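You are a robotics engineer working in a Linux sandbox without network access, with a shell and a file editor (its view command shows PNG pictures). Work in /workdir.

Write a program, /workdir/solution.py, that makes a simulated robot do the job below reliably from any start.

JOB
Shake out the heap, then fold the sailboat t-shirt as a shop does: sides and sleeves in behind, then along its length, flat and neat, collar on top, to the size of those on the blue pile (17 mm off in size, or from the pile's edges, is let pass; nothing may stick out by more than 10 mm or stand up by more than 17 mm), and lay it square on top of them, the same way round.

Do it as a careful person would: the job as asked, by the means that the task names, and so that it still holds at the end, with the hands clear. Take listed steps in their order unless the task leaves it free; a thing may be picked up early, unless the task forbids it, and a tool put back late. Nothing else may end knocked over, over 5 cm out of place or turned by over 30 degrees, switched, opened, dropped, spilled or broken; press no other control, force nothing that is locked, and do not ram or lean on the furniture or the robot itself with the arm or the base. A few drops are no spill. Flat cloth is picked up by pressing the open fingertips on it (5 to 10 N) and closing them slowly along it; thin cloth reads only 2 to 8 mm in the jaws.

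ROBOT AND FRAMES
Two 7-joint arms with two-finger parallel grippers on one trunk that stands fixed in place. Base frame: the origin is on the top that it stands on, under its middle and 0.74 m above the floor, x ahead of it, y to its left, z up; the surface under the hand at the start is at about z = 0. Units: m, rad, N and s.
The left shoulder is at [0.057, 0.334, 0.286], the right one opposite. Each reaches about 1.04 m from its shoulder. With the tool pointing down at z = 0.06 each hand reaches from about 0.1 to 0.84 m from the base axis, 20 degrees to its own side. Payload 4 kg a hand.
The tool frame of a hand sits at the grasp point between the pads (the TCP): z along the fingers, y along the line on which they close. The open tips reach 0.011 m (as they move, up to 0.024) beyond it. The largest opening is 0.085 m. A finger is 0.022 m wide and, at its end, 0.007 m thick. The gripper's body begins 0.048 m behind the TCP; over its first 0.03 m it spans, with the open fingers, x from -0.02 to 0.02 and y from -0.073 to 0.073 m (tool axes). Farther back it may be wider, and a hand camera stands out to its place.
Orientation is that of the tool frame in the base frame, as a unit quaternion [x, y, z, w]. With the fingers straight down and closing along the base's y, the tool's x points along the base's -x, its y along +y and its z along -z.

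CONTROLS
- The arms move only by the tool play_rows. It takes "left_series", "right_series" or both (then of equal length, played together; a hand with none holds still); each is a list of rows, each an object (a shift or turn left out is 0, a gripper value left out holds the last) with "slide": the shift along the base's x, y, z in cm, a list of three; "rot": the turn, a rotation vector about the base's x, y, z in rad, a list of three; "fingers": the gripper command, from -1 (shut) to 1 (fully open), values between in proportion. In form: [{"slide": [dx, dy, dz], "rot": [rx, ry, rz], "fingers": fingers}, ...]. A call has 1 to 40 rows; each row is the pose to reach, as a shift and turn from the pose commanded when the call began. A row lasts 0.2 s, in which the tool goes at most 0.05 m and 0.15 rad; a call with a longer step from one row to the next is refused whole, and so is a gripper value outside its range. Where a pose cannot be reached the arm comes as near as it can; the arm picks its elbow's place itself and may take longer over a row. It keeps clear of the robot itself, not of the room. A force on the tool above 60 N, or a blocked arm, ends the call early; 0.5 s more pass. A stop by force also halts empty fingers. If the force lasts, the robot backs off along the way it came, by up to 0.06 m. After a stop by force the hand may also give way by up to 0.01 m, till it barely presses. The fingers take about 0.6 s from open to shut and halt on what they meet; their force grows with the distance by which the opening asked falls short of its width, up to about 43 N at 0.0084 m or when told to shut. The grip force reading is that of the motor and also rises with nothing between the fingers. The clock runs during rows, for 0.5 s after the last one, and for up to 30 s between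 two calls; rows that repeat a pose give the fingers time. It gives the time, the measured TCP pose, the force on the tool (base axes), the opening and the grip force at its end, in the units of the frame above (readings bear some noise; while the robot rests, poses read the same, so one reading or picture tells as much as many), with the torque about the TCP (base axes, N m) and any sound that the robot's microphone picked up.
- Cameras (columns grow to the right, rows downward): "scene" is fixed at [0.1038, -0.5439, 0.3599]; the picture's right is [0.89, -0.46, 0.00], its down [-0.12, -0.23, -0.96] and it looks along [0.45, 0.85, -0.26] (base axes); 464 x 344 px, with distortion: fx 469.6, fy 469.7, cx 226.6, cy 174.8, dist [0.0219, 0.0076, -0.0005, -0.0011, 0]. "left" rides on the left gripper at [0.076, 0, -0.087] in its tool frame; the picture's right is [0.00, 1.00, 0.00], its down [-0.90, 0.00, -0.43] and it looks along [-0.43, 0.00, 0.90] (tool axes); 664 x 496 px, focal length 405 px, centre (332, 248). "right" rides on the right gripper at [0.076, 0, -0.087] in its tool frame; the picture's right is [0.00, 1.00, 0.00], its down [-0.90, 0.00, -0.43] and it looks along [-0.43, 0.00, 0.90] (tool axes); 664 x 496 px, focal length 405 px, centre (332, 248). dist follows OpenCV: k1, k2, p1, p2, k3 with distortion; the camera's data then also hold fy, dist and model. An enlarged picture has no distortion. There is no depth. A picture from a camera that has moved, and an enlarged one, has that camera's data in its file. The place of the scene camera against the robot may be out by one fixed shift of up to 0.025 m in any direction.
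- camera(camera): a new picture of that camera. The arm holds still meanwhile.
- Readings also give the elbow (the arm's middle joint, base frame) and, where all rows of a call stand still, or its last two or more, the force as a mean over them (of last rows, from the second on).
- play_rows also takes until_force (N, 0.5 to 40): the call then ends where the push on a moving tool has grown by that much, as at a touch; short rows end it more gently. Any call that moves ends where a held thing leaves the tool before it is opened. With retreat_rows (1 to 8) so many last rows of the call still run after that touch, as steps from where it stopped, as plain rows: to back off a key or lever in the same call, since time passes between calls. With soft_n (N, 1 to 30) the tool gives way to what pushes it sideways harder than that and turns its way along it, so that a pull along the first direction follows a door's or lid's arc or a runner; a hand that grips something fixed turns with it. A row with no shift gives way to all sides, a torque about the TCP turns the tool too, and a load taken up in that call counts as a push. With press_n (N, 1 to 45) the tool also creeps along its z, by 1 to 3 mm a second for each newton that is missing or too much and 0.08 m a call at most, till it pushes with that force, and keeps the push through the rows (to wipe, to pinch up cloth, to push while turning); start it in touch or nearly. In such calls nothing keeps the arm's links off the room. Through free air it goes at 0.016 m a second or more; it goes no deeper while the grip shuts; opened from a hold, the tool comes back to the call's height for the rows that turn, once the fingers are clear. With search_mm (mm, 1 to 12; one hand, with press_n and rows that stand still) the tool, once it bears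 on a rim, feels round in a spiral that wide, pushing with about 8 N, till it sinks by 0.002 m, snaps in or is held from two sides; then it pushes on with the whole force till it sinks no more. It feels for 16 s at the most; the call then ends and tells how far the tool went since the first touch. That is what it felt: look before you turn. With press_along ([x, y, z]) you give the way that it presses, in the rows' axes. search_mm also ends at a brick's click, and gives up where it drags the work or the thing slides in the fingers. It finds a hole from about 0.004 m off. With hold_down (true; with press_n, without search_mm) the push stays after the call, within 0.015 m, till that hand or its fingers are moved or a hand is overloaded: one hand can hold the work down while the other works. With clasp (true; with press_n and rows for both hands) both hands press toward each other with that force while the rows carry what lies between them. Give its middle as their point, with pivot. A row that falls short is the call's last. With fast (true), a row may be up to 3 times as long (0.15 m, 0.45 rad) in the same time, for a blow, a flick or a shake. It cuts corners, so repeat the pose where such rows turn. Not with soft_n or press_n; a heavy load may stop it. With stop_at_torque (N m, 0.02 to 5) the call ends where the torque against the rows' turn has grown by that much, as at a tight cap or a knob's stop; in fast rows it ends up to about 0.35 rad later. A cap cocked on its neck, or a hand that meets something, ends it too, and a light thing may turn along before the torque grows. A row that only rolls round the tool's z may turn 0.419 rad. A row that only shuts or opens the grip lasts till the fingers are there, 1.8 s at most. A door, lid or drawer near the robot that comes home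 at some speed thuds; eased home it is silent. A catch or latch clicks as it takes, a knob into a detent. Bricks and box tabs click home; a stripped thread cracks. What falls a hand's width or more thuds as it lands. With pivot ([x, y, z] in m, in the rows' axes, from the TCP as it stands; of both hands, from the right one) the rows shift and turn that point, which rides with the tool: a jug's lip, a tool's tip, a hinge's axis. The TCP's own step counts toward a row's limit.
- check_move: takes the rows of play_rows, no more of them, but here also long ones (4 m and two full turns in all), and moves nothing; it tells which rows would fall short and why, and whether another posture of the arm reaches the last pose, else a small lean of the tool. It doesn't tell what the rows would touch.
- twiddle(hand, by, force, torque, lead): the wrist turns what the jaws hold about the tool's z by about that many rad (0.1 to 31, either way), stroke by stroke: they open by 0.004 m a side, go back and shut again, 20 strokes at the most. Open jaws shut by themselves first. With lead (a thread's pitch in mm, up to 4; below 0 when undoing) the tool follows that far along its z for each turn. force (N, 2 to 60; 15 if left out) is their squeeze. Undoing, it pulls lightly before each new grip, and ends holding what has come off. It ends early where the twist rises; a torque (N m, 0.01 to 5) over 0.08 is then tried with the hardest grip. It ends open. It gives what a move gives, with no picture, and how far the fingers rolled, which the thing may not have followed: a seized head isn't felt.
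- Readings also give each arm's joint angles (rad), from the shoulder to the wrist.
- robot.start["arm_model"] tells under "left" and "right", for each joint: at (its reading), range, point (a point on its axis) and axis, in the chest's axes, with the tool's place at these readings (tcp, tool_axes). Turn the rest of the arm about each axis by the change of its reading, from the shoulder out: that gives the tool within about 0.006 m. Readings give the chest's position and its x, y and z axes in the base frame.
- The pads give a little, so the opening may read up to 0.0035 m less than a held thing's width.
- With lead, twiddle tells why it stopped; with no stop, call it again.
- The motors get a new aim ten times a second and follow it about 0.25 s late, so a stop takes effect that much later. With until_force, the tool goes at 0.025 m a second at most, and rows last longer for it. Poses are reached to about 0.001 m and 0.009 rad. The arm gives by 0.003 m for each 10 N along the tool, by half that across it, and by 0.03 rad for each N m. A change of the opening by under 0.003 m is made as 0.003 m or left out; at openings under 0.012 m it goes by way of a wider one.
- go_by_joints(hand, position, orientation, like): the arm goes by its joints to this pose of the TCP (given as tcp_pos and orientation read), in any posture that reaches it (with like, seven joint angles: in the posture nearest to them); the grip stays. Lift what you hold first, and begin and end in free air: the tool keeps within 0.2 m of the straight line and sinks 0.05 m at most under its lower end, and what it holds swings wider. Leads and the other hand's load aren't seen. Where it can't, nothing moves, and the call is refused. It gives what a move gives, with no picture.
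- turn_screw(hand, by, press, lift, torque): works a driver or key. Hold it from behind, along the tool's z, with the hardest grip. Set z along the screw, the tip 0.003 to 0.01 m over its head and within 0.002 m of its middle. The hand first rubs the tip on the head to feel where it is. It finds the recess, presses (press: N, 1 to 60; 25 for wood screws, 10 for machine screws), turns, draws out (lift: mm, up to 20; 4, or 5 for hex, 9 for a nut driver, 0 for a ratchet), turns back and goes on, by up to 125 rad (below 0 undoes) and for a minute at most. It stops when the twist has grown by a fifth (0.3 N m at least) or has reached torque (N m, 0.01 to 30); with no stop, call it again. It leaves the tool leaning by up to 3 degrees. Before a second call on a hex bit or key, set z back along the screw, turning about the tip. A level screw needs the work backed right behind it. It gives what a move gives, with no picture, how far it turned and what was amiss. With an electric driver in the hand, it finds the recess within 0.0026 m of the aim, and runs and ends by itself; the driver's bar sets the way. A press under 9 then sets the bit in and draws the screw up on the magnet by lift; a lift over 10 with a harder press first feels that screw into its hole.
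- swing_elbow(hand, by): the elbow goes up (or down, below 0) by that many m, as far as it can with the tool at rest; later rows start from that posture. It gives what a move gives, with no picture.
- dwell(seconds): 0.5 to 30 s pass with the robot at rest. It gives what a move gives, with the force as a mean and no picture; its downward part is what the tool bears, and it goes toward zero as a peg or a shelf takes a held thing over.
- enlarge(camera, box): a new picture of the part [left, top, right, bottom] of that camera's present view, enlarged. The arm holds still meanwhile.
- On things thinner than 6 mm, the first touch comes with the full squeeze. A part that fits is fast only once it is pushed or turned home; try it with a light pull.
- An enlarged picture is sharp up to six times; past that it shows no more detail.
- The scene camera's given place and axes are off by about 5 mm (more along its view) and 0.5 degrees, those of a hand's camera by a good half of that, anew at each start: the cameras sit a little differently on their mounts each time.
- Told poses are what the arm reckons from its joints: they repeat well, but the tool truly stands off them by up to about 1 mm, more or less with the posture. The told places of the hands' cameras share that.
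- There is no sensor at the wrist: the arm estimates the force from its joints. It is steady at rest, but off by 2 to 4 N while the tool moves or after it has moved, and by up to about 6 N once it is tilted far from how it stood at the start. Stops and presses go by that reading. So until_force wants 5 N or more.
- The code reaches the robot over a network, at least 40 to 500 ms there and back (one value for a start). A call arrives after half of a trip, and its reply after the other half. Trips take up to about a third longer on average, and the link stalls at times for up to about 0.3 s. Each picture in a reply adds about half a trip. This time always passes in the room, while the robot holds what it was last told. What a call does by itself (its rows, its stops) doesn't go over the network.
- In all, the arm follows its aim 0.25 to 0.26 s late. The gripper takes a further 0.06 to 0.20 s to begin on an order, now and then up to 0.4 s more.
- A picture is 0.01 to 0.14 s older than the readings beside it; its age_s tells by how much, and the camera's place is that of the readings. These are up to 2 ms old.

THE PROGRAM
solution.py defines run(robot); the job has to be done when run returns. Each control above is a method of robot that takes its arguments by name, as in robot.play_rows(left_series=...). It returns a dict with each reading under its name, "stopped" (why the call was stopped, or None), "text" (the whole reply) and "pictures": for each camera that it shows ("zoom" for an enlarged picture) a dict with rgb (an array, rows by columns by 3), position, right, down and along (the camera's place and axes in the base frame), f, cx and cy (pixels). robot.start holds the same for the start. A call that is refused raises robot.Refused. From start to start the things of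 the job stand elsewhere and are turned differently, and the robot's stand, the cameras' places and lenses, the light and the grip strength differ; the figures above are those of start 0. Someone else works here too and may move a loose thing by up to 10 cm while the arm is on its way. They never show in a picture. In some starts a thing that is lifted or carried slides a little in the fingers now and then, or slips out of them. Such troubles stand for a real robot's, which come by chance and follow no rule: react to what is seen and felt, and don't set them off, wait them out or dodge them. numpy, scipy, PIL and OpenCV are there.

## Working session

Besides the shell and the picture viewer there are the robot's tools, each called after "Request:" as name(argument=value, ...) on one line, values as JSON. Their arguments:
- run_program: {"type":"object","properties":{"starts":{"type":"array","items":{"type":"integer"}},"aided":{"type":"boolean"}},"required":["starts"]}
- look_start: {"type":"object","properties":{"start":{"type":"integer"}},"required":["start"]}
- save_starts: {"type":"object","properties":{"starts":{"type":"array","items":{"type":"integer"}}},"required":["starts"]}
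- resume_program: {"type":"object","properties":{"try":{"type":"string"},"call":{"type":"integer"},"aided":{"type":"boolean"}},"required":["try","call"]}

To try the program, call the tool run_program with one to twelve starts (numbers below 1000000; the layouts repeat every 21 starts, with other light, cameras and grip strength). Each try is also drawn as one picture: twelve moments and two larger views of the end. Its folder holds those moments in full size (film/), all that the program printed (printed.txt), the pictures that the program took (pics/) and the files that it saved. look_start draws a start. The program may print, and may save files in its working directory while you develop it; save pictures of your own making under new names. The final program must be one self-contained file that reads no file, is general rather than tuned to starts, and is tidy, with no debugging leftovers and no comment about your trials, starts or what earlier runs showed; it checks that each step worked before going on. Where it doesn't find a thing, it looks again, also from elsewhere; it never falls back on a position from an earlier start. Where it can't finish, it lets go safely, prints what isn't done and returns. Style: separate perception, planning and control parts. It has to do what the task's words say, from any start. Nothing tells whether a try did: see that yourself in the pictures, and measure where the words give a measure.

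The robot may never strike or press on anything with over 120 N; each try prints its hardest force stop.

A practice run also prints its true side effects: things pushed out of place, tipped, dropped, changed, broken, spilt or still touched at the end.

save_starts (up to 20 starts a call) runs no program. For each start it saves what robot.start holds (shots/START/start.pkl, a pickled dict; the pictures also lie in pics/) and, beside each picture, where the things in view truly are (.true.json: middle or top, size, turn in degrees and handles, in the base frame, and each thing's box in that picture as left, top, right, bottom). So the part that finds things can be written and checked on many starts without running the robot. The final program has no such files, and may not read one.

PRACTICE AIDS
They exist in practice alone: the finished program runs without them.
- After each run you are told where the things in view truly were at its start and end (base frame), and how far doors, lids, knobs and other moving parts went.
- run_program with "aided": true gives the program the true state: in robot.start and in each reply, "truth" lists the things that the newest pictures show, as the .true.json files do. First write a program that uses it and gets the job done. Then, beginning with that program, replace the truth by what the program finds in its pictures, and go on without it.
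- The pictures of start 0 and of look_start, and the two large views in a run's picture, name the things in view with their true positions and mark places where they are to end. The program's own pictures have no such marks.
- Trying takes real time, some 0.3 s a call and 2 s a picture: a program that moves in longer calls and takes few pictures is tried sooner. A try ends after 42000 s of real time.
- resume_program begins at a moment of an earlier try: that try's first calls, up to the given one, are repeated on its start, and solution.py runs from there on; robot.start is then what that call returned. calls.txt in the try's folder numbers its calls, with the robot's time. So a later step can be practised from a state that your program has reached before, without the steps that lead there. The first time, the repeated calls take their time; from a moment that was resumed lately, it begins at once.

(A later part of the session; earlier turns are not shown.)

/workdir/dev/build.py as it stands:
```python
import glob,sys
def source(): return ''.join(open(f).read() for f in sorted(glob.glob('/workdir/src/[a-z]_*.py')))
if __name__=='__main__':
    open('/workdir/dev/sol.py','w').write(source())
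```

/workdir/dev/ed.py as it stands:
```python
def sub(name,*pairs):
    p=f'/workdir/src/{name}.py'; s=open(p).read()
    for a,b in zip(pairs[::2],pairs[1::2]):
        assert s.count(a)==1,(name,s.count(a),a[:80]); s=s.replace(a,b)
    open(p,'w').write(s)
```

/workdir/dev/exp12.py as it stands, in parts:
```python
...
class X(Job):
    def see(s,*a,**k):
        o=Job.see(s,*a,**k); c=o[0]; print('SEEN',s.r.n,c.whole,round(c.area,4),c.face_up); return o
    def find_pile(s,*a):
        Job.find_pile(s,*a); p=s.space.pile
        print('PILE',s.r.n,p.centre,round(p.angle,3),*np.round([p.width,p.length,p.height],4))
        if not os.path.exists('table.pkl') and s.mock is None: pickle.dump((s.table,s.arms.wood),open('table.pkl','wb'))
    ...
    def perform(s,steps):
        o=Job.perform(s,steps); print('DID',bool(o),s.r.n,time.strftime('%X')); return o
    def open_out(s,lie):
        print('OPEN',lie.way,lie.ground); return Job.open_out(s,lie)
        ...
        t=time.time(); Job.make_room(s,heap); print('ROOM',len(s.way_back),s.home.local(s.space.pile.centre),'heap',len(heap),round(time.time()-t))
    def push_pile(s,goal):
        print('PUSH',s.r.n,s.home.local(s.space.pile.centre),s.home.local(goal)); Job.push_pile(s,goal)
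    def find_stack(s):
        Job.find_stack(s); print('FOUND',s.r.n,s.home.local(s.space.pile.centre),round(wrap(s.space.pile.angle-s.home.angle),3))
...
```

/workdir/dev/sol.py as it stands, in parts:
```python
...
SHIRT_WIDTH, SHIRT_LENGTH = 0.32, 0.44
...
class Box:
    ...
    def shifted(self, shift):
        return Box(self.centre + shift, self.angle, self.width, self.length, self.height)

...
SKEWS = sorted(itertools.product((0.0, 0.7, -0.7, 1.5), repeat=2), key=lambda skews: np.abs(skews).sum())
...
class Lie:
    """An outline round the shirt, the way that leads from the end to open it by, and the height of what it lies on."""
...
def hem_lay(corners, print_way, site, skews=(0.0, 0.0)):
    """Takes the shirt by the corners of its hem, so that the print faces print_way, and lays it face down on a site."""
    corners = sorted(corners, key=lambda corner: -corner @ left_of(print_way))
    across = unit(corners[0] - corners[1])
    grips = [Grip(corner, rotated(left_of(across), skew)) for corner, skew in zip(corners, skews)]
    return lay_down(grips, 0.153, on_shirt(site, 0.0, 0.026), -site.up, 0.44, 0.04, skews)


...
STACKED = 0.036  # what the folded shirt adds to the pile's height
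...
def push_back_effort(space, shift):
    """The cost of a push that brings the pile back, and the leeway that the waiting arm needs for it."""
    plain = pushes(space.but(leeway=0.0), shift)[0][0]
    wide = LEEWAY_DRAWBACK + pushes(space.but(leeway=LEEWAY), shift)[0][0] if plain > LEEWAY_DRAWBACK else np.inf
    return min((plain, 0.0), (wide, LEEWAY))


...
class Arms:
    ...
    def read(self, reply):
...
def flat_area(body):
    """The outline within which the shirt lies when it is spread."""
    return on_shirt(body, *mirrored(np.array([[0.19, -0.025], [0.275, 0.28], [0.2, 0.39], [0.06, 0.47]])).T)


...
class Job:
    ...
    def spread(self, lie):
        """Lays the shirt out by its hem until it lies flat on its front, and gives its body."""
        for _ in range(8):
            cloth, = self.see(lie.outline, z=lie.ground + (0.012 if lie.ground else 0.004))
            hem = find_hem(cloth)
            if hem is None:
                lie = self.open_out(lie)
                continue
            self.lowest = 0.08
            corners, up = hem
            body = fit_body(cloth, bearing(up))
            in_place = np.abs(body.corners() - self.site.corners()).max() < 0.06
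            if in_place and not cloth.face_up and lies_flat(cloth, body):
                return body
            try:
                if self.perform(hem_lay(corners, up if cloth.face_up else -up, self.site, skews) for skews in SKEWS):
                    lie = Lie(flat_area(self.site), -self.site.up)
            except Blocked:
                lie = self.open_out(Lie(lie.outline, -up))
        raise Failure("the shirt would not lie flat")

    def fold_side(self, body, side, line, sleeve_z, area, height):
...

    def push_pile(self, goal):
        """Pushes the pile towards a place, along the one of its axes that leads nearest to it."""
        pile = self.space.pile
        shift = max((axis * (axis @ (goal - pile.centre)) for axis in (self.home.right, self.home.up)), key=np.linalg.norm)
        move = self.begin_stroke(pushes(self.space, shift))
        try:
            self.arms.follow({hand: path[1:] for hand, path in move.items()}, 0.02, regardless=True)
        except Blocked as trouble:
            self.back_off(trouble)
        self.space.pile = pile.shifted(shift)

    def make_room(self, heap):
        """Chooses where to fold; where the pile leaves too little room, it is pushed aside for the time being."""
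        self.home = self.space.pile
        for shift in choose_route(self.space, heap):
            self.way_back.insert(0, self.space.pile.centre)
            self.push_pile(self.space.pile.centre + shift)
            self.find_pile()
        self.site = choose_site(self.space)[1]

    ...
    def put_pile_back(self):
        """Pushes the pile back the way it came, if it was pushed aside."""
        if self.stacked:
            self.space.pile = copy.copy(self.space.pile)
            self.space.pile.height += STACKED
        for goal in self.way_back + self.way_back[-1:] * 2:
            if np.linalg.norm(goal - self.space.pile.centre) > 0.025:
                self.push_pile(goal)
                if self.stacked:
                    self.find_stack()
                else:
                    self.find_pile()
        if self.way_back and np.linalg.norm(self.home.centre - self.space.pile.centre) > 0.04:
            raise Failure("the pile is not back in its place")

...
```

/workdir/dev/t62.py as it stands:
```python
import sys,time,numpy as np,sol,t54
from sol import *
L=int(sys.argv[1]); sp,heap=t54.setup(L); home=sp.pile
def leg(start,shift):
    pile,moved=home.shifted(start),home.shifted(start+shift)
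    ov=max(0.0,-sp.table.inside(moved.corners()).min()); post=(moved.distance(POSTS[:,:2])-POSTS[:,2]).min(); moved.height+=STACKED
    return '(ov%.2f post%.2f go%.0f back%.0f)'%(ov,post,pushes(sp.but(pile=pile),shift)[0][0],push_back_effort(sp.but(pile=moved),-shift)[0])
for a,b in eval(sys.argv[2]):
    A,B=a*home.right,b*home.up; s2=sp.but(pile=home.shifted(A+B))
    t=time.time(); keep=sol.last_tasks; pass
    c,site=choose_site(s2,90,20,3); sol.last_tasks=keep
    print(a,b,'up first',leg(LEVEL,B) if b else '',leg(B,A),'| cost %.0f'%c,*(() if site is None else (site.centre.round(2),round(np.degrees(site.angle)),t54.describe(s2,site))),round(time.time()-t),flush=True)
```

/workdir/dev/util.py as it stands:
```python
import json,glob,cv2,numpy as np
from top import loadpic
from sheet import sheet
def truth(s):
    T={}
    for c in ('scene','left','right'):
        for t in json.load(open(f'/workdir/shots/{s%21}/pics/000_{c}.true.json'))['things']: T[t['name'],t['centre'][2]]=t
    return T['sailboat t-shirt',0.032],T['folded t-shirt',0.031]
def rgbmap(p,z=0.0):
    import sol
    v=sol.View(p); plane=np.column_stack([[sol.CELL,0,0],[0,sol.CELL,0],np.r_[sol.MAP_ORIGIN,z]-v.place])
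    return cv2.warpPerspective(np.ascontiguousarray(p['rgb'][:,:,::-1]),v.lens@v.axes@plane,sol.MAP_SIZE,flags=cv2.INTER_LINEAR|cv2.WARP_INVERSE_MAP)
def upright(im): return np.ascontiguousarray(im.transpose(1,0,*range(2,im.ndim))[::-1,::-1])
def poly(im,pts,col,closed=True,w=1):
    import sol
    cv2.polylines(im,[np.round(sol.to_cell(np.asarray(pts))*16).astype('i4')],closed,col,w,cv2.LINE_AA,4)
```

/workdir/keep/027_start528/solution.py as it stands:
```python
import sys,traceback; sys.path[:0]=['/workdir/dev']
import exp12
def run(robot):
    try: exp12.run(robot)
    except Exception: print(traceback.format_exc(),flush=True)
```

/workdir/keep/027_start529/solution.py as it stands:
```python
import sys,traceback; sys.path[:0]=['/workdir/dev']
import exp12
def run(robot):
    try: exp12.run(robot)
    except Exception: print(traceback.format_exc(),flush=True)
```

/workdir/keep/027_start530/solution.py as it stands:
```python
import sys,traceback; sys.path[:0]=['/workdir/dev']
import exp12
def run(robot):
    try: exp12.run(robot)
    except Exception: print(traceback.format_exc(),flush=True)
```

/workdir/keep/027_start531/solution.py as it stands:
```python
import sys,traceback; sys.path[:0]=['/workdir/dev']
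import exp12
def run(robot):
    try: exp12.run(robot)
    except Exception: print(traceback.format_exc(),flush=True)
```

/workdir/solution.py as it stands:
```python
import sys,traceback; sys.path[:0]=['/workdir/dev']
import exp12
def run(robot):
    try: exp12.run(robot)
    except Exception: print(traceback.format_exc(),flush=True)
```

```bash
cd /workdir/dev; cat > e12.py <<'E'
from ed import sub
sub('f_job',
'''        for _ in range(8):
            cloth, = self.see(lie.outline''', '''        laid = Lie(flat_area(self.site), -self.site.up)
        for _ in range(10):
            cloth, = self.see(lie.outline''',
'''            try:
                if self.perform(hem_lay(corners, up if cloth.face_up else -up, self.site, skews) for skews in SKEWS):
                    lie = Lie(flat_area(self.site), -self.site.up)
            except Blocked:
                lie = self.open_out(Lie(lie.outline, -up))
''', '''            doubled_hem = lie is laid and body.length < SHIRT_LENGTH - 0.03
            with contextlib.suppress(Blocked):
                if not doubled_hem:
                    if self.perform(hem_lay(corners, up if cloth.face_up else -up, self.site, skews) for skews in SKEWS):
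                        lie = laid
                    continue
            lie = self.open_out(Lie(lie.outline, -up))
''',
'''    def push_pile(self, goal):
        """Pushes the pile towards a place, along the one of its axes that leads nearest to it."""
        pile = self.space.pile
        shift = max((axis * (axis @ (goal - pile.centre)) for axis in (self.home.right, self.home.up)), key=np.linalg.norm)
        move =''', '''    def shift_towards(self, goal):
        """The shift along one of the pile's axes that takes it nearest to a place."""
        way = goal - self.space.pile.centre
        return max((axis * (axis @ way) for axis in (self.home.right, self.home.up)), key=np.linalg.norm)

    def push_pile(self, shift):
        move =''',
"self.space.pile = pile.shifted(shift)", "self.space.pile = self.space.pile.shifted(shift)",
"self.push_pile(self.space.pile.centre + shift)", "self.push_pile(shift)",
'''            if np.linalg.norm(goal - self.space.pile.centre) > 0.025:
                self.push_pile(goal)
                if self.stacked:
                    self.find_stack()
                else:
                    self.find_pile()
''', '''            shift = self.shift_towards(goal)
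            if np.linalg.norm(shift) > 0.04:
                self.space.leeway = self.space.leeway or push_back_effort(self.space, shift)[1]
            if np.linalg.norm(goal - self.space.pile.centre) > 0.025:
                with contextlib.suppress(Blocked):
                    self.push_pile(shift)
                    find_again()
''',
'''            self.space.pile.height += STACKED
        for goal''', '''            self.space.pile.height += STACKED
        find_again = self.find_stack if self.stacked else self.find_pile
        for goal''')
E
python e12.py; python build.py; sed -i "s/    def push_pile(s,goal):/    def push_pile(s,shift):/; s/s.home.local(goal)); Job.push_pile(s,goal)/s.home.local(s.space.pile.centre+shift),s.space.leeway); Job.push_pile(s,shift)/" exp12.py; grep -n "push_pile" exp12.py; cat /tmp/a5.txt; cd /workdir; python3 - <<'E'
import cv2,glob,numpy as np
ims=[]
for d in sorted(glob.glob('keep/02[67]_*'),key=lambda d:int(d[-3:])%21):
    L=int(d[-3:])%21
    if L not in (0,1,2,4,6,9,14,15,19): continue
    if ims and last==L: continue
    last=L
    col=[cv2.resize(cv2.imread(sorted(glob.glob(f'{d}/pics/*_{h}.png'))[2]),(320,240)) for h in ('left','right')]
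    im=np.hstack(col); cv2.putText(im,f'L{L}',(5,20),0,0.7,(0,255,255),2); ims.append(im)
ims+=[ims[0]*0]*(-len(ims)%3)
cv2.imwrite('view/a.png',np.vstack([np.hstack(ims[i:i+3]) for i in range(0,len(ims),3)]))
E
```

```text
33:    def push_pile(s,shift):
34:        print('PUSH',s.r.n,s.home.local(s.space.pile.centre),s.home.local(s.space.pile.centre+shift),s.space.leeway); Job.push_pile(s,shift)
```

View /workdir/view/a.png

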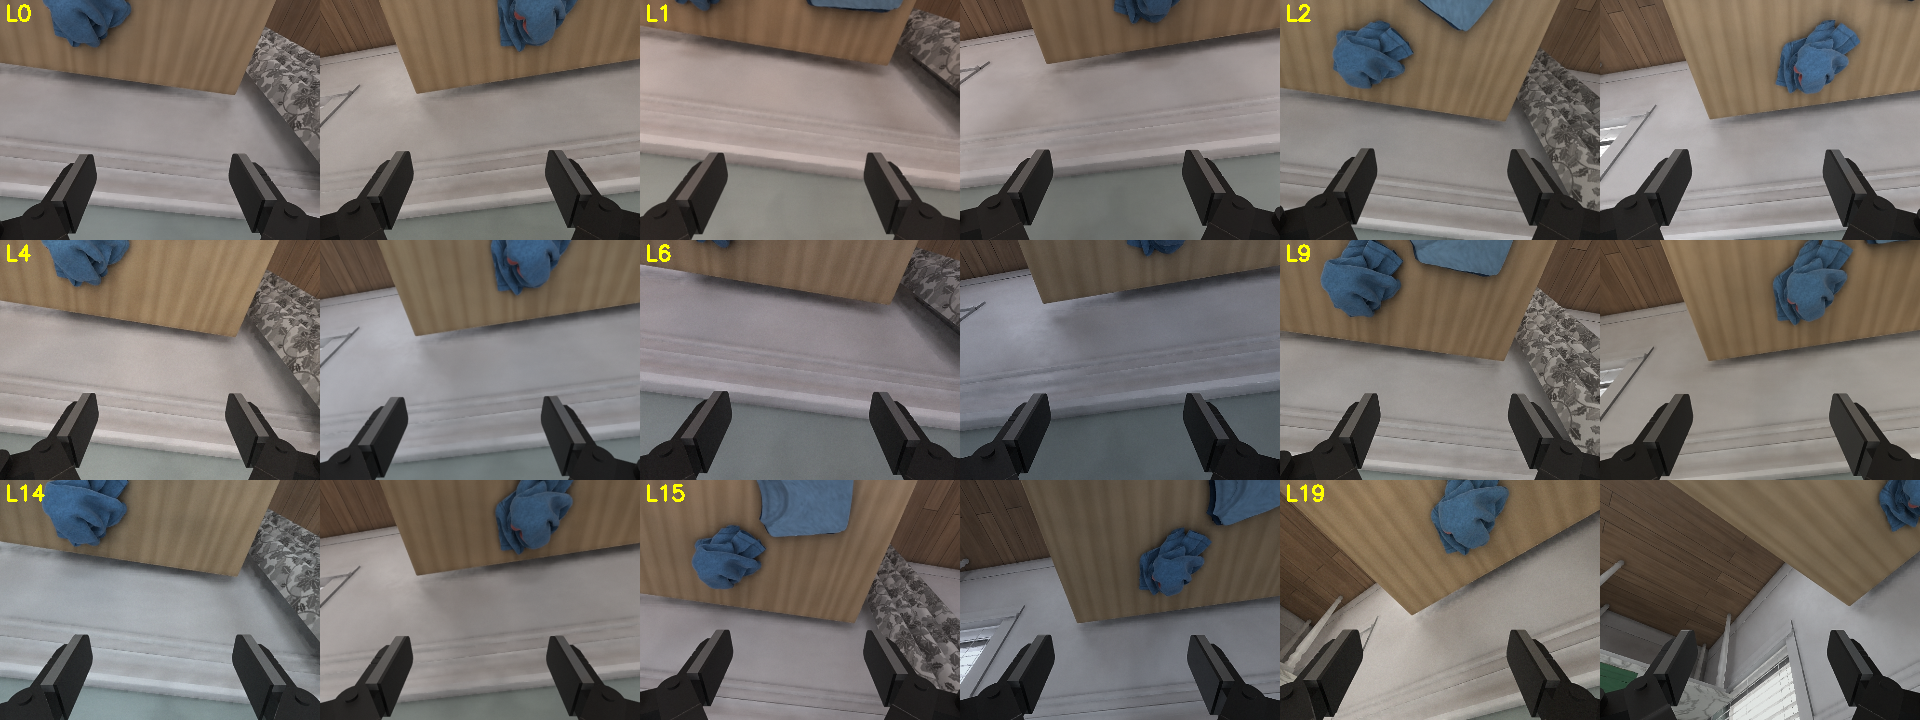

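```bash
cd /workdir/dev; timeout 570 ./py t16.py exp12 520; cat /tmp/a5.txt; grep -E "^(PUSH|FOUND|MOCK|Back)" /tmp/mock520.txt
```

```text
520 t 318 worst -0.06 cpu 449.2 ROOM 2 [ 0.253 -0.05 ] heap 245 418 SITE [ 0.41 -0.12] 0.3490658503988659 The shirt lies folded on the pile. db 2.5 0.0 1.5 7.0 0.0 0 mock 28
L5 cpu 243+33 push [ 0.15 -0.1 ] 2 cost 60.8 site [ 0.41 -0.17] 40  lay 1.2 -1:10.4(in0 sk0.6 ln0.1|0.0 0.3) slide 0.07 +1:6.8(in0 sk-0.3 ln0.3|-0.0 0.1) len 6.9 stk 6.9
PUSH 34 [0. 0.] [ 0.25 -0.  ] 0.0
PUSH 49 [ 0.253 -0.   ] [ 0.253 -0.05 ] 0.0
PUSH 204 [ 0.253 -0.05 ] [ 0.253 -0.   ] 0.0
FOUND 215 [0.251 0.   ] 0.001
PUSH 215 [0.251 0.   ] [0. 0.] 0.2
FOUND 224 [ 0.002 -0.   ] 0.0
```

```bash
cd /workdir/dev; grep -n -i "mock" /tmp/mock520.txt | cut -c1-160 | head -32; grep -n "MOCK" -B6 -A3 mock.py | cut -c1-220 | head -50; cat /tmp/a5.txt
```

```text
4:  MOCK tight -0.059 0 {'left': (array([ 0.45, -0.02,  0.37]), np.float64(0.044)), 'right': (array([ 0.32, -0.33,  0.29]), np.float64(-0.059))}
5:  MOCK tight -0.058 1 {'left': (array([ 0.45, -0.01,  0.36]), np.float64(0.04)), 'right': (array([ 0.32, -0.33,  0.29]), np.float64(-0.058))}
6:  MOCK tight -0.058 2 {'left': (array([0.45, 0.01, 0.35]), np.float64(0.036)), 'right': (array([ 0.32, -0.33,  0.29]), np.float64(-0.058))}
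7:  MOCK tight -0.057 3 {'left': (array([0.45, 0.03, 0.35]), np.float64(0.033)), 'right': (array([ 0.32, -0.33,  0.29]), np.float64(-0.057))}
8:  MOCK tight -0.056 4 {'left': (array([0.44, 0.05, 0.34]), np.float64(0.03)), 'right': (array([ 0.32, -0.33,  0.29]), np.float64(-0.056))}
9:  MOCK tight -0.055 5 {'left': (array([0.44, 0.06, 0.33]), np.float64(0.027)), 'right': (array([ 0.32, -0.33,  0.29]), np.float64(-0.055))}
10:  MOCK tight -0.054 6 {'left': (array([0.44, 0.08, 0.33]), np.float64(0.024)), 'right': (array([ 0.32, -0.33,  0.29]), np.float64(-0.054))}
13:  MOCK tight -0.054 0 {'left': (array([0.44, 0.1 , 0.32]), np.float64(0.021)), 'right': (array([ 0.32, -0.33,  0.29]), np.float64(-0.054))}
14:  MOCK tight -0.053 1 {'left': (array([0.43, 0.11, 0.31]), np.float64(0.019)), 'right': (array([ 0.32, -0.33,  0.29]), np.float64(-0.053))}
15:  MOCK tight -0.052 2 {'left': (array([0.43, 0.13, 0.3 ]), np.float64(0.017)), 'right': (array([ 0.32, -0.33,  0.29]), np.float64(-0.052))}
16:  MOCK tight -0.051 3 {'left': (array([0.43, 0.15, 0.3 ]), np.float64(0.015)), 'right': (array([ 0.33, -0.33,  0.29]), np.float64(-0.051))}
17:  MOCK tight -0.05 4 {'left': (array([0.42, 0.17, 0.29]), np.float64(0.013)), 'right': (array([ 0.33, -0.33,  0.29]), np.float64(-0.05))}
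18:  MOCK tight -0.05 5 {'left': (array([0.42, 0.18, 0.28]), np.float64(0.011)), 'right': (array([ 0.33, -0.33,  0.29]), np.float64(-0.05))}
19:  MOCK tight -0.049 6 {'left': (array([0.42, 0.2 , 0.28]), np.float64(0.01)), 'right': (array([ 0.33, -0.33,  0.29]), np.float64(-0.049))}
22:  MOCK tight -0.048 0 {'left': (array([0.42, 0.22, 0.27]), np.float64(0.008)), 'right': (array([ 0.33, -0.33,  0.29]), np.float64(-0.048))}
23:  MOCK tight -0.047 1 {'left': (array([0.41, 0.23, 0.26]), np.float64(0.007)), 'right': (array([ 0.33, -0.33,  0.29]), np.float64(-0.047))}
24:  MOCK tight -0.047 2 {'left': (array([0.41, 0.25, 0.26]), np.float64(0.006)), 'right': (array([ 0.33, -0.33,  0.29]), np.float64(-0.047))}
25:  MOCK tight -0.046 3 {'left': (array([0.41, 0.27, 0.25]), np.float64(0.006)), 'right': (array([ 0.33, -0.33,  0.29]), np.float64(-0.046))}
26:  MOCK tight -0.045 4 {'left': (array([0.4 , 0.29, 0.24]), np.float64(0.005)), 'right': (array([ 0.33, -0.32,  0.29]), np.float64(-0.045))}
27:  MOCK tight -0.044 5 {'left': (array([0.4 , 0.3 , 0.24]), np.float64(0.005)), 'right': (array([ 0.33, -0.32,  0.29]), np.float64(-0.044))}
28:  MOCK tight -0.044 6 {'left': (array([0.4 , 0.32, 0.23]), np.float64(0.005)), 'right': (array([ 0.33, -0.32,  0.29]), np.float64(-0.044))}
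31:  MOCK tight -0.043 0 {'left': (array([0.4 , 0.34, 0.22]), np.float64(0.005)), 'right': (array([ 0.33, -0.32,  0.29]), np.float64(-0.043))}
32:  MOCK tight -0.042 1 {'left': (array([0.39, 0.36, 0.22]), np.float64(0.006)), 'right': (array([ 0.33, -0.32,  0.29]), np.float64(-0.042))}
33:  MOCK tight -0.048 2 {'left': (array([0.39, 0.37, 0.21]), np.float64(0.008)), 'right': (array([ 0.33, -0.33,  0.29]), np.float64(-0.048))}
34:  MOCK tight -0.054 3 {'left': (array([0.39, 0.38, 0.2 ]), np.float64(0.01)), 'right': (array([ 0.32, -0.33,  0.29]), np.float64(-0.054))}
35:  MOCK tight -0.06 4 {'left': (array([0.39, 0.4 , 0.19]), np.float64(0.012)), 'right': (array([ 0.32, -0.33,  0.29]), np.float64(-0.06))}
226:  MOCK tight -0.01 0 {'left': (array([0.53, 0.  , 0.03]), np.float64(0.039)), 'right': (array([ 0.58, -0.14,  0.03]), np.float64(0.085))}
227:  MOCK tight -0.01 1 {'left': (array([0.53, 0.  , 0.03]), np.float64(0.039)), 'right': (array([ 0.58, -0.14,  0.03]), np.float64(0.085))}
29-                p=p0[h]+np.array(rows[i].get('slide',[0,0,0]))/100; R=Rot.from_rotvec(rows[i].get('rot',[0,0,0]))*R0[h]
30-                if np.linalg.norm(p-s.p[h])>0.05*m or (R*s.R[h].inv()).magnitude()>0.15*m: raise AssertionError(f'row {i} too long {np.linalg.norm(p-s.p[h])} {(R*s.R[h].inv()).magnitude()}')
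31-                s.p[h],s.R[h]=p,R
32-                if 'fingers' in rows[i]: s.w[h]=(rows[i]['fingers']+1)/2*0.085
33-            A={h:s.arm(h) for h in sol.HANDS}; g=min(sol.arm_gap(A['left'].balls(),A['right'].balls())[0],*[A[h].slack[0] for h in ser])
34-            s.worst=min(s.worst,g)
35:            if g<-0.01 and s.verbose: print('  MOCK tight',round(g,3),i,{h:(np.round(s.p[h],2),round(A[h].slack[0],3)) for h in A})
36-        s.t+=n*0.2+0.7
37-        if s.hook: s.hook(s,w0)
38-        return s.reply()
L5 cpu 243+33 push [ 0.15 -0.1 ] 2 cost 60.8 site [ 0.41 -0.17] 40  lay 1.2 -1:10.4(in0 sk0.6 ln0.1|0.0 0.3) slide 0.07 +1:6.8(in0 sk-0.3 ln0.3|-0.0 0.1) len 6.9 stk 6.9
```

```bash
cd /workdir/dev; sed -n 1,40p sol.py; grep -n "#" sol.py | grep -v "^[0-9]*:# -" | cut -c1-170 | sed -n 1,200p | awk -F'#' '{print $2}' | cut -c1-130 | tr '\n' '|' | cut -c1-5200; python3 - <<'E'
import ast,re,collections
s=open('sol.py').read(); t=ast.parse(s); w=collections.Counter(re.findall(r'[A-Za-z_]\w*',s))
names=[n.name for n in ast.walk(t) if isinstance(n,(ast.FunctionDef,ast.ClassDef))]+[x.id for n in t.body if isinstance(n,ast.Assign) for x in ast.walk(n) if isinstance(x,ast.Name) and isinstance(x.ctx,ast.Store)]
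print('\nunused',[n for n in names if w[n]<2], 'longest',max(map(len,s.split('\n'))), 'open(' in s)
E
cat /tmp/a5.txt
```

```text
import contextlib
import copy
import itertools
import re

import cv2
import numpy as np
from scipy import ndimage, spatial, stats
from scipy.sparse import csgraph
from scipy.spatial.transform import Rotation

HANDS = ("left", "right")
OTHER = {"left": "right", "right": "left"}
UP = np.array([0.0, 0.0, 1.0])


class Failure(Exception):
    """A step did not work; the text says what."""


class Blocked(Failure):
    """The arms cannot make a move."""


class Slipped(Failure):
    """The cloth has left a hand."""


class Misfolded(Failure):
    """The shirt has to be opened again, from the way it now lies."""

    def __init__(self, text, lie):
        super().__init__(text)
        self.lie = lie


def unit(v):
    v = np.asarray(v, float)
    return v / max(np.linalg.norm(v), 1e-9)

 The robot's geometry|| A hand's pose is [x, y, z, heading, lean x, lean y]: the place of the shut| fingertips, the direction in which the hand camera stands out, and the tilt| (rad) that moves the wrist that way from straight above the tips.| where both hands work most freely| Balls that cover a hand: x, y, z in the tool frame, and radius.| Room left to the nearest limit, in metres; a radian counts as 0.2 m.| Perception|| Pictures are redrawn as maps seen from straight above, and colours are read| as log ratios against the table's wood, which takes out light and colour cast.| Planning: free space, ways through it, and places to look from|| A path is an array of poses; a move is a dict of equally long paths by hand.| x, y, radius, top| allowed for until the table is known| how far a hand goes past the table's edge; and farther at need, high up and away from walls|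 between a working arm and a waiting one| seen from above; with more, one arm passes over the other| from the fingers to the middle of what the hand camera sees past them| both fingertips have to touch| Planning: the steps|| Places on the shirt are (x, y): from its middle line, and up from its hem.| against the pile's side, at hem and chest: the chest is to cover the rest| how much farther in the fold comes for each radian that the sleeve's grip is skewed| Grips for want of room: skew towards the collar, shift inwards, shift towards the collar, and drawback.| how far the fingertips go before the shirt follows them over the table| what the bend and the pinch take off a flap that is folded over| Grips at the fold: skew, limit to the sideways lean, share of the usual lean, and drawback.| the hands' height over the table on the way, and over the pile at the end| what the pinch takes off the packet's length until it is let go| where the fingers press, from the packet's middle; how far they go before it follows| Planning: where on the table to work| Outlines round the flat shirt's middle, each with the clearance it wants and the cost of each metre lacking.| a site that costs no more is good enough| what the folded shirt adds to the pile's height| Control| Shut under the press, the fingers would stall on the table before they grip hard.| The job| how far a folded side may lie outside and inside its line|

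unused [] longest 133 False
L5 cpu 243+33 push [ 0.15 -0.1 ] 2 cost 60.8 site [ 0.41 -0.17] 40  lay 1.2 -1:10.4(in0 sk0.6 ln0.1|0.0 0.3) slide 0.07 +1:6.8(in0 sk-0.3 ln0.3|-0.0 0.1) len 6.9 stk 6.9
```

```bash
cd /workdir/dev; cat build.py; head -5 ../src/a_base.py; sed -n 1,148p ../src/e_control.py; cat /tmp/a5.txt
```

```text
import glob,sys
def source(): return ''.join(open(f).read() for f in sorted(glob.glob('/workdir/src/[a-z]_*.py')))
if __name__=='__main__':
    open('/workdir/dev/sol.py','w').write(source())
import contextlib
import copy
import itertools
import re



# ----------------------------------------------------------------------------
# Control
# ----------------------------------------------------------------------------

PRESS, DRAW, PAT = 8.5, 7.0, 10.0
NEARLY_SHUT, FULL_JAWS = 0.018, 0.016
ELBOW_DRIFT, ELBOW_ROOM = 0.015, 0.08


def tip_drop(opening):
    """How much higher the fingertips stand at this opening than when shut."""
    return 0.057 * (1 - np.sqrt(1 - ((opening / 2 - 0.005) / 0.057) ** 2))


def touching(grip, shift, opening):
    """The pose in which the open fingertips touch the cloth for a grip."""
    return raised(grip + opening * shift, 0.009 * np.linalg.norm(grip[4:]) - tip_drop(opening))


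def first(flags):
    """The number of flags before the first that is set."""
    return int(np.argmax(np.r_[flags, True]))


class Arms:
    """Moves the two hands and takes their pictures."""

    def __init__(self, robot, space):
        self.robot, self.space = robot, space
        self.wood = {}
        self.pose = {}
        self.read(robot.start)

    def read(self, reply):
        self.reply = reply
        for hand in HANDS:
            tcp = np.array(reply[f"{hand}_tcp_pos"], float)
            axes = Rotation.from_quat(reply[f"{hand}_orientation"]).as_matrix()
            self.pose[hand] = pose_of(tcp, axes, 0.0)
            roll = reply[f"{hand}_joint angles"][6] * (-1 if hand == "left" else 1)
            self.pose[hand][3] += 2 * np.pi * np.round((roll - Postures(hand, self.pose[hand]).roll[0]) / (2 * np.pi))

    def jaws(self, hand):
        return self.reply[f"{hand}_gripper_width"]

    def series(self, rows, openings=()):
        """Rows of poses as the robot takes them; openings has a width (or None) for each row."""
        series = {}
        for hand, path in rows.items():
            (tcp,), (axes,) = tool_frames(self.pose[hand])
            tcps, frames = tool_frames(path)
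            turns = Rotation.from_matrix(frames @ axes.T).as_rotvec()
            for before, turn in zip(turns, turns[1:]):
                if np.linalg.norm(turn - before) > np.pi:
                    turn -= 2 * np.pi * unit(turn)
            series[f"{hand}_series"] = [{"slide": (100 * (p - tcp)).tolist(), "rot": r.tolist()}
                                        for p, r in zip(tcps, turns)]
            for row, width in zip(series[f"{hand}_series"], openings):
                if width is not None:
                    row["fingers"] = float(np.clip(2 * width / FULL_OPENING - 1, -1, 1))
        return series

    def play(self, rows, openings=(), **options):
        self.read(self.robot.play_rows(**self.series(rows, openings), **options))

    def out_of_reach(self, rows):
        """For each row, whether the robot as it stands would fall short of it."""
        lists = re.findall(r"fall short: row ([\d, ]+)", self.robot.check_move(**self.series(rows))["text"])
        numbers = [int(number) for number in re.findall(r"\d+", " ".join(lists))]
        return np.isin(np.arange(len(next(iter(rows.values())))) + 1, numbers)

    def shortfalls(self, move):
        """The same for a whole move."""
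        for step in (0.06, 0.1, 0.2):
            rows, places = in_steps({hand: np.vstack([self.pose[hand], path]) for hand, path in move.items()}, step, 4 * step)
            if len(places) <= 40:
                break
        return self.out_of_reach({hand: path[:40] for hand, path in rows.items()})

    def near_a_wall(self, rows):
        """For each row, whether an elbow, which the robot lets drift sideways, could by then have come near a wall."""
        near = []
        for hand, path in rows.items():
            arm = Postures(hand, np.vstack([self.pose[hand], path]))
            sideways = left_of(along(arm.azimuth)).T
            offset = (self.reply[f"{hand}_elbow"] - arm.elbow[0])[:2] @ sideways[0]
            drift = np.minimum(ELBOW_DRIFT * np.arange(len(sideways)), 0.2)[:, None]
            near += [self.space.from_walls(arm.elbow[:, :2] + (offset + sign * drift) * sideways) < ELBOW_ROOM for sign in (1, -1)]
        return np.any(near, axis=0)[1:]

    def raise_elbows(self, tolerance):
        """Swings each elbow up that has sunk away from where the planning takes it to be."""
        for hand in HANDS:
            offset = Postures(hand, self.pose[hand]).elbow[0] - self.reply[f"{hand}_elbow"]
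            if np.linalg.norm(offset) > tolerance:
                try:
                    self.read(self.robot.swing_elbow(hand=hand, by=float(max(offset[2], 0.0) + 0.02)))
                except self.robot.Refused:
                    pass

    def follow(self, move, step=0.04, openings=None, regardless=False):
        """Goes along a move from the present poses; openings has a width (or None) for each of its poses.

        Rows that stay out of reach with the elbows raised end the move, unless it is to go on regardless:
        then it is taken up again where a call has ended early.
        """
        rows, places = in_steps({hand: np.vstack([self.pose[hand], path]) for hand, path in move.items()}, step, 0.14)
        widths = [None if openings is None else openings[int(np.ceil(place - 1e-9)) - 1] for place in places]
        done, halted_at = 0, None

        def part(count):
            return {hand: path[done:done + count] for hand, path in rows.items()}

        while done < len(places):
            if self.near_a_wall(part(4)).any():
                self.raise_elbows(0.03)
            wound = np.max([np.abs(path[:, 3] - path[0, 3]) for path in part(40).values()], axis=0) > 2.5
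            count = min(max(first(wound | self.near_a_wall(part(40))), 2), len(places) - done)
            free = count if halted_at == done and regardless else first(self.out_of_reach(part(count)))
            if free < count:
                if free <= 1 and halted_at == done:
                    raise Blocked("the arms cannot go on")
                count = max(free - 1, 0)
                halted_at = done + count
            if count:
                self.play(part(count), widths[done:done + count])
                reached = done + self.rows_reached(part(count), 0.05 if regardless else 0.02)
                if reached < done + count:
                    if not regardless:
                        raise Blocked("a move fell short")
                    self.raise_elbows(0.02)
                    return self.follow({hand: path[reached:] for hand, path in rows.items()}, step, widths[reached:], True)
            done += count
            if halted_at == done:
                self.raise_elbows(0.02)

    def rows_reached(self, rows, tolerance):
        """How many of the rows just played the hands have got through."""
        stopped = self.reply["stopped"]
        if stopped:
            raise (Slipped if "left the tool" in stopped else Blocked)(f"a move ended early ({stopped})")
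        misses = np.max([np.linalg.norm(path[:, :3] - self.pose[hand][:3], axis=1) for hand, path in rows.items()], axis=0)
        if misses.min() > tolerance:
            raise Blocked("a move fell short")
        return len(misses) if misses[-1] < misses.min() + 0.01 else int(misses.argmin()) + 1

L5 cpu 243+33 push [ 0.15 -0.1 ] 2 cost 60.8 site [ 0.41 -0.17] 40  lay 1.2 -1:10.4(in0 sk0.6 ln0.1|0.0 0.3) slide 0.07 +1:6.8(in0 sk-0.3 ln0.3|-0.0 0.1) len 6.9 stk 6.9
```

```bash
cd /workdir/dev; cat > e13.py <<'E'
from ed import sub
sub('a_base', "import contextlib\n", '''"""Shakes out the sailboat t-shirt, folds it as a shop does and lays it on the pile.

The parts, in order: geometry, perception, planning, control, and the job that uses them.
"""
import contextlib
''')
E
python e13.py; python build.py; (timeout 1500 ./py t54.py w 4 19 0 > /tmp/a4.txt 2>&1 &); for i in $(seq 50); do grep -q L20 /tmp/a5.txt && break; sleep 10; done; (timeout 1500 ./py t54.py w 15 2 6 1 > /tmp/a15.txt 2>&1 &); cat /tmp/a5.txt /tmp/a4.txt
```

```text
L5 cpu 243+33 push [ 0.15 -0.1 ] 2 cost 60.8 site [ 0.41 -0.17] 40  lay 1.2 -1:10.4(in0 sk0.6 ln0.1|0.0 0.3) slide 0.07 +1:6.8(in0 sk-0.3 ln0.3|-0.0 0.1) len 6.9 stk 6.9
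L20 cpu 289+38 push [ 0.2 -0. ] 1 cost 68.5 site [ 0.42 -0.15] 40  lay 1.2 -1:2.1(in0 sk0.0 ln0.1|0.0 0.2) slide 0.07 +1:5.4(in0 sk-0.3 ln0.2|-0.0 0.1) len 6.7 stk 20.0
L4 cpu 43+17 push [-0.15 -0.05] 2 cost 19.8 site [ 0.34 -0.1 ] 90  lay 3.2 +1:1.7(in-0 sk0.0 ln0.0|0.0 0.0) slide 0.07 -1:3.8(in0 sk0.0 ln0.0|0.0 0.5) len 2.3 stk 2.9
```

```bash
for i in $(seq 56); do pgrep -f t54.py >/dev/null || break; sleep 10; done; cat /tmp/a4.txt /tmp/a15.txt; cd /workdir; for f in runs/02[67]_*/log.txt; do n=$(echo $f | cut -c15-17); echo L$((n%21)) $(grep -E "^(ROOM|SITE)" $f | head -2 | cut -c1-40); done | sort -V | grep -E "^L(0|1|2|4|6|15|19|20) "
```

```text
L4 cpu 43+17 push [-0.15 -0.05] 2 cost 19.8 site [ 0.34 -0.1 ] 90  lay 3.2 +1:1.7(in-0 sk0.0 ln0.0|0.0 0.0) slide 0.07 -1:3.8(in0 sk0.0 ln0.0|0.0 0.5) len 2.3 stk 2.9
L19 cpu 25+25 push [0. 0.] 0 cost 62.2 site [ 0.42 -0.04] 40  lay 4.7 +1:2.8(in0 sk-0.0 ln0.3|-0.0 0.0) slide 0.07 -1:0.6(in0 sk0.0 ln0.0|0.0 0.1) len 2.4 stk 22.6
L0 cpu 37+16 push [-0.15 -0.05] 2 cost 19.9 site [ 0.34 -0.1 ] 90  lay 3.2 +1:1.7(in-0 sk0.0 ln0.0|0.0 0.0) slide 0.1 -1:2.2(in0 sk0.0 ln0.0|0.0 0.3) len 2.3 stk 3.2
L15 cpu 214+42 push [-0.   -0.15] 1 cost 11.9 site [ 0.45 -0.06] 100  lay 1.4 +1:0.9(in0 sk-0.0 ln0.0|-0.0 0.0) slide 0.0 -1:0.5(in0 sk0.0 ln0.0|0.0 0.1) len 2.3 stk 3.2
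L2 cpu 89+36 push [-0.   -0.15] 1 cost 20.8 site [ 0.41 -0.1 ] 80  lay 3.3 +1:0.6(in0 sk-0.0 ln0.0|-0.0 0.0) slide 0.0 -1:2.9(in0 sk0.0 ln0.0|0.0 0.4) len 1.8 stk 8.0
L6 cpu 20+20 push [0. 0.] 0 cost 78.6 site [ 0.31 -0.1 ] 90  lay 4.9 -1:11.0(in0 sk0.0 ln0.1|0.6 0.6) slide 0.04 +1:3.0(in0 sk0.0 ln0.0|0.0 0.0) len 7.3 stk 12.5
L1 cpu 12+8 push [0. 0.] 0 cost 72.5 site [ 0.32 -0.12] 90  lay 15.7 -1:10.2(in0 sk0.0 ln0.0|0.6 0.6) slide 0.04 +1:4.4(in0 sk0.0 ln0.0|0.0 0.0) len 6.8 stk 2.1
L0 ROOM 2 [-0.143 -0.056] heap 304 972 SITE [ 0.37 -0.09] 1.5707963267948966
L1 ROOM 0 [0. 0.] heap 299 253 SITE [ 0.32 -0.12] 1.5707963267948966
L2 ROOM 1 [ 0.009 -0.151] heap 307 1540 SITE [ 0.41 -0.1 ] 1.3962634015954636
L4 ROOM 2 [-0.14 -0.061] heap 315 661 SITE [ 0.34 -0.09] 1.5707963267948966
L6 ROOM 0 [0. 0.] heap 295 336 SITE [ 0.31 -0.1 ] 1.5707963267948966
L15 ROOM 2 [ 0.053 -0.095] heap 301 1851 SITE [ 0.52 -0.1 ] 1.7453292519943295
L19 ROOM 0 [0. 0.] heap 307 628 SITE [ 0.4 -0.05] 0.6981317007977318
L20 ROOM 1 [ 0.2 -0.002] heap 318 1901 SITE [ 0.42 -0.15] 0.6981317007977318
```

```bash
cd /workdir/dev; (timeout 280 ./py t62.py 20 "[(0.2,-0.05),(0.25,-0.05)]" > /tmp/a5.txt 2>&1 &); timeout 280 ./py t62.py 20 "[(0.2,0),(0.2,-0.1)]"; sleep 15; cat /tmp/a5.txt
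```

```text
0.2 0 up first  (ov0.00 post0.04 go0 back6) | cost 68 [ 0.42 -0.15] 40  lay 1.2 -1:2.1(in0 sk0.0 ln0.1|0.0 0.2) slide 0.07 +1:5.4(in0 sk-0.3 ln0.2|-0.0 0.1) len 6.7 stk 20.0 45
0.2 -0.1 up first (ov0.03 post0.24 go1 back15) (ov0.00 post0.11 go1 back71) | cost 57 [ 0.41 -0.14] 40  lay 1.2 -1:6.2(in0 sk0.3 ln0.1|0.0 0.2) slide 0.04 +1:6.8(in-0 sk-0.3 ln0.3|-0.0 0.1) len 4.8 stk 9.6 46
0.2 -0.05 up first (ov0.00 post0.21 go1 back4) (ov0.00 post0.09 go1 back28) | cost 63 [ 0.41 -0.14] 40  lay 1.2 -1:6.2(in0 sk0.3 ln0.1|0.0 0.2) slide 0.04 +1:6.8(in-0 sk-0.3 ln0.3|-0.0 0.1) len 4.8 stk 24.1 45
0.25 -0.05 up first (ov0.00 post0.21 go1 back4) (ov0.00 post0.06 go0 back77) | cost 59 [ 0.39 -0.13] 40  lay 1.2 -1:2.1(in0 sk0.0 ln0.0|0.0 0.2) slide 0.07 +1:2.3(in0 sk-0.0 ln0.0|-0.0 0.1) len 8.5 stk 18.2 34
```

```bash
cd /workdir; cp -r src src_v14; cp solution.py dev/stub.py; cp dev/sol.py solution.py; python3 -c "import ast;ast.parse(open('solution.py').read())"; pgrep -f "t5|t6" ; wc -l solution.py
```

```text
2121 solution.py
```

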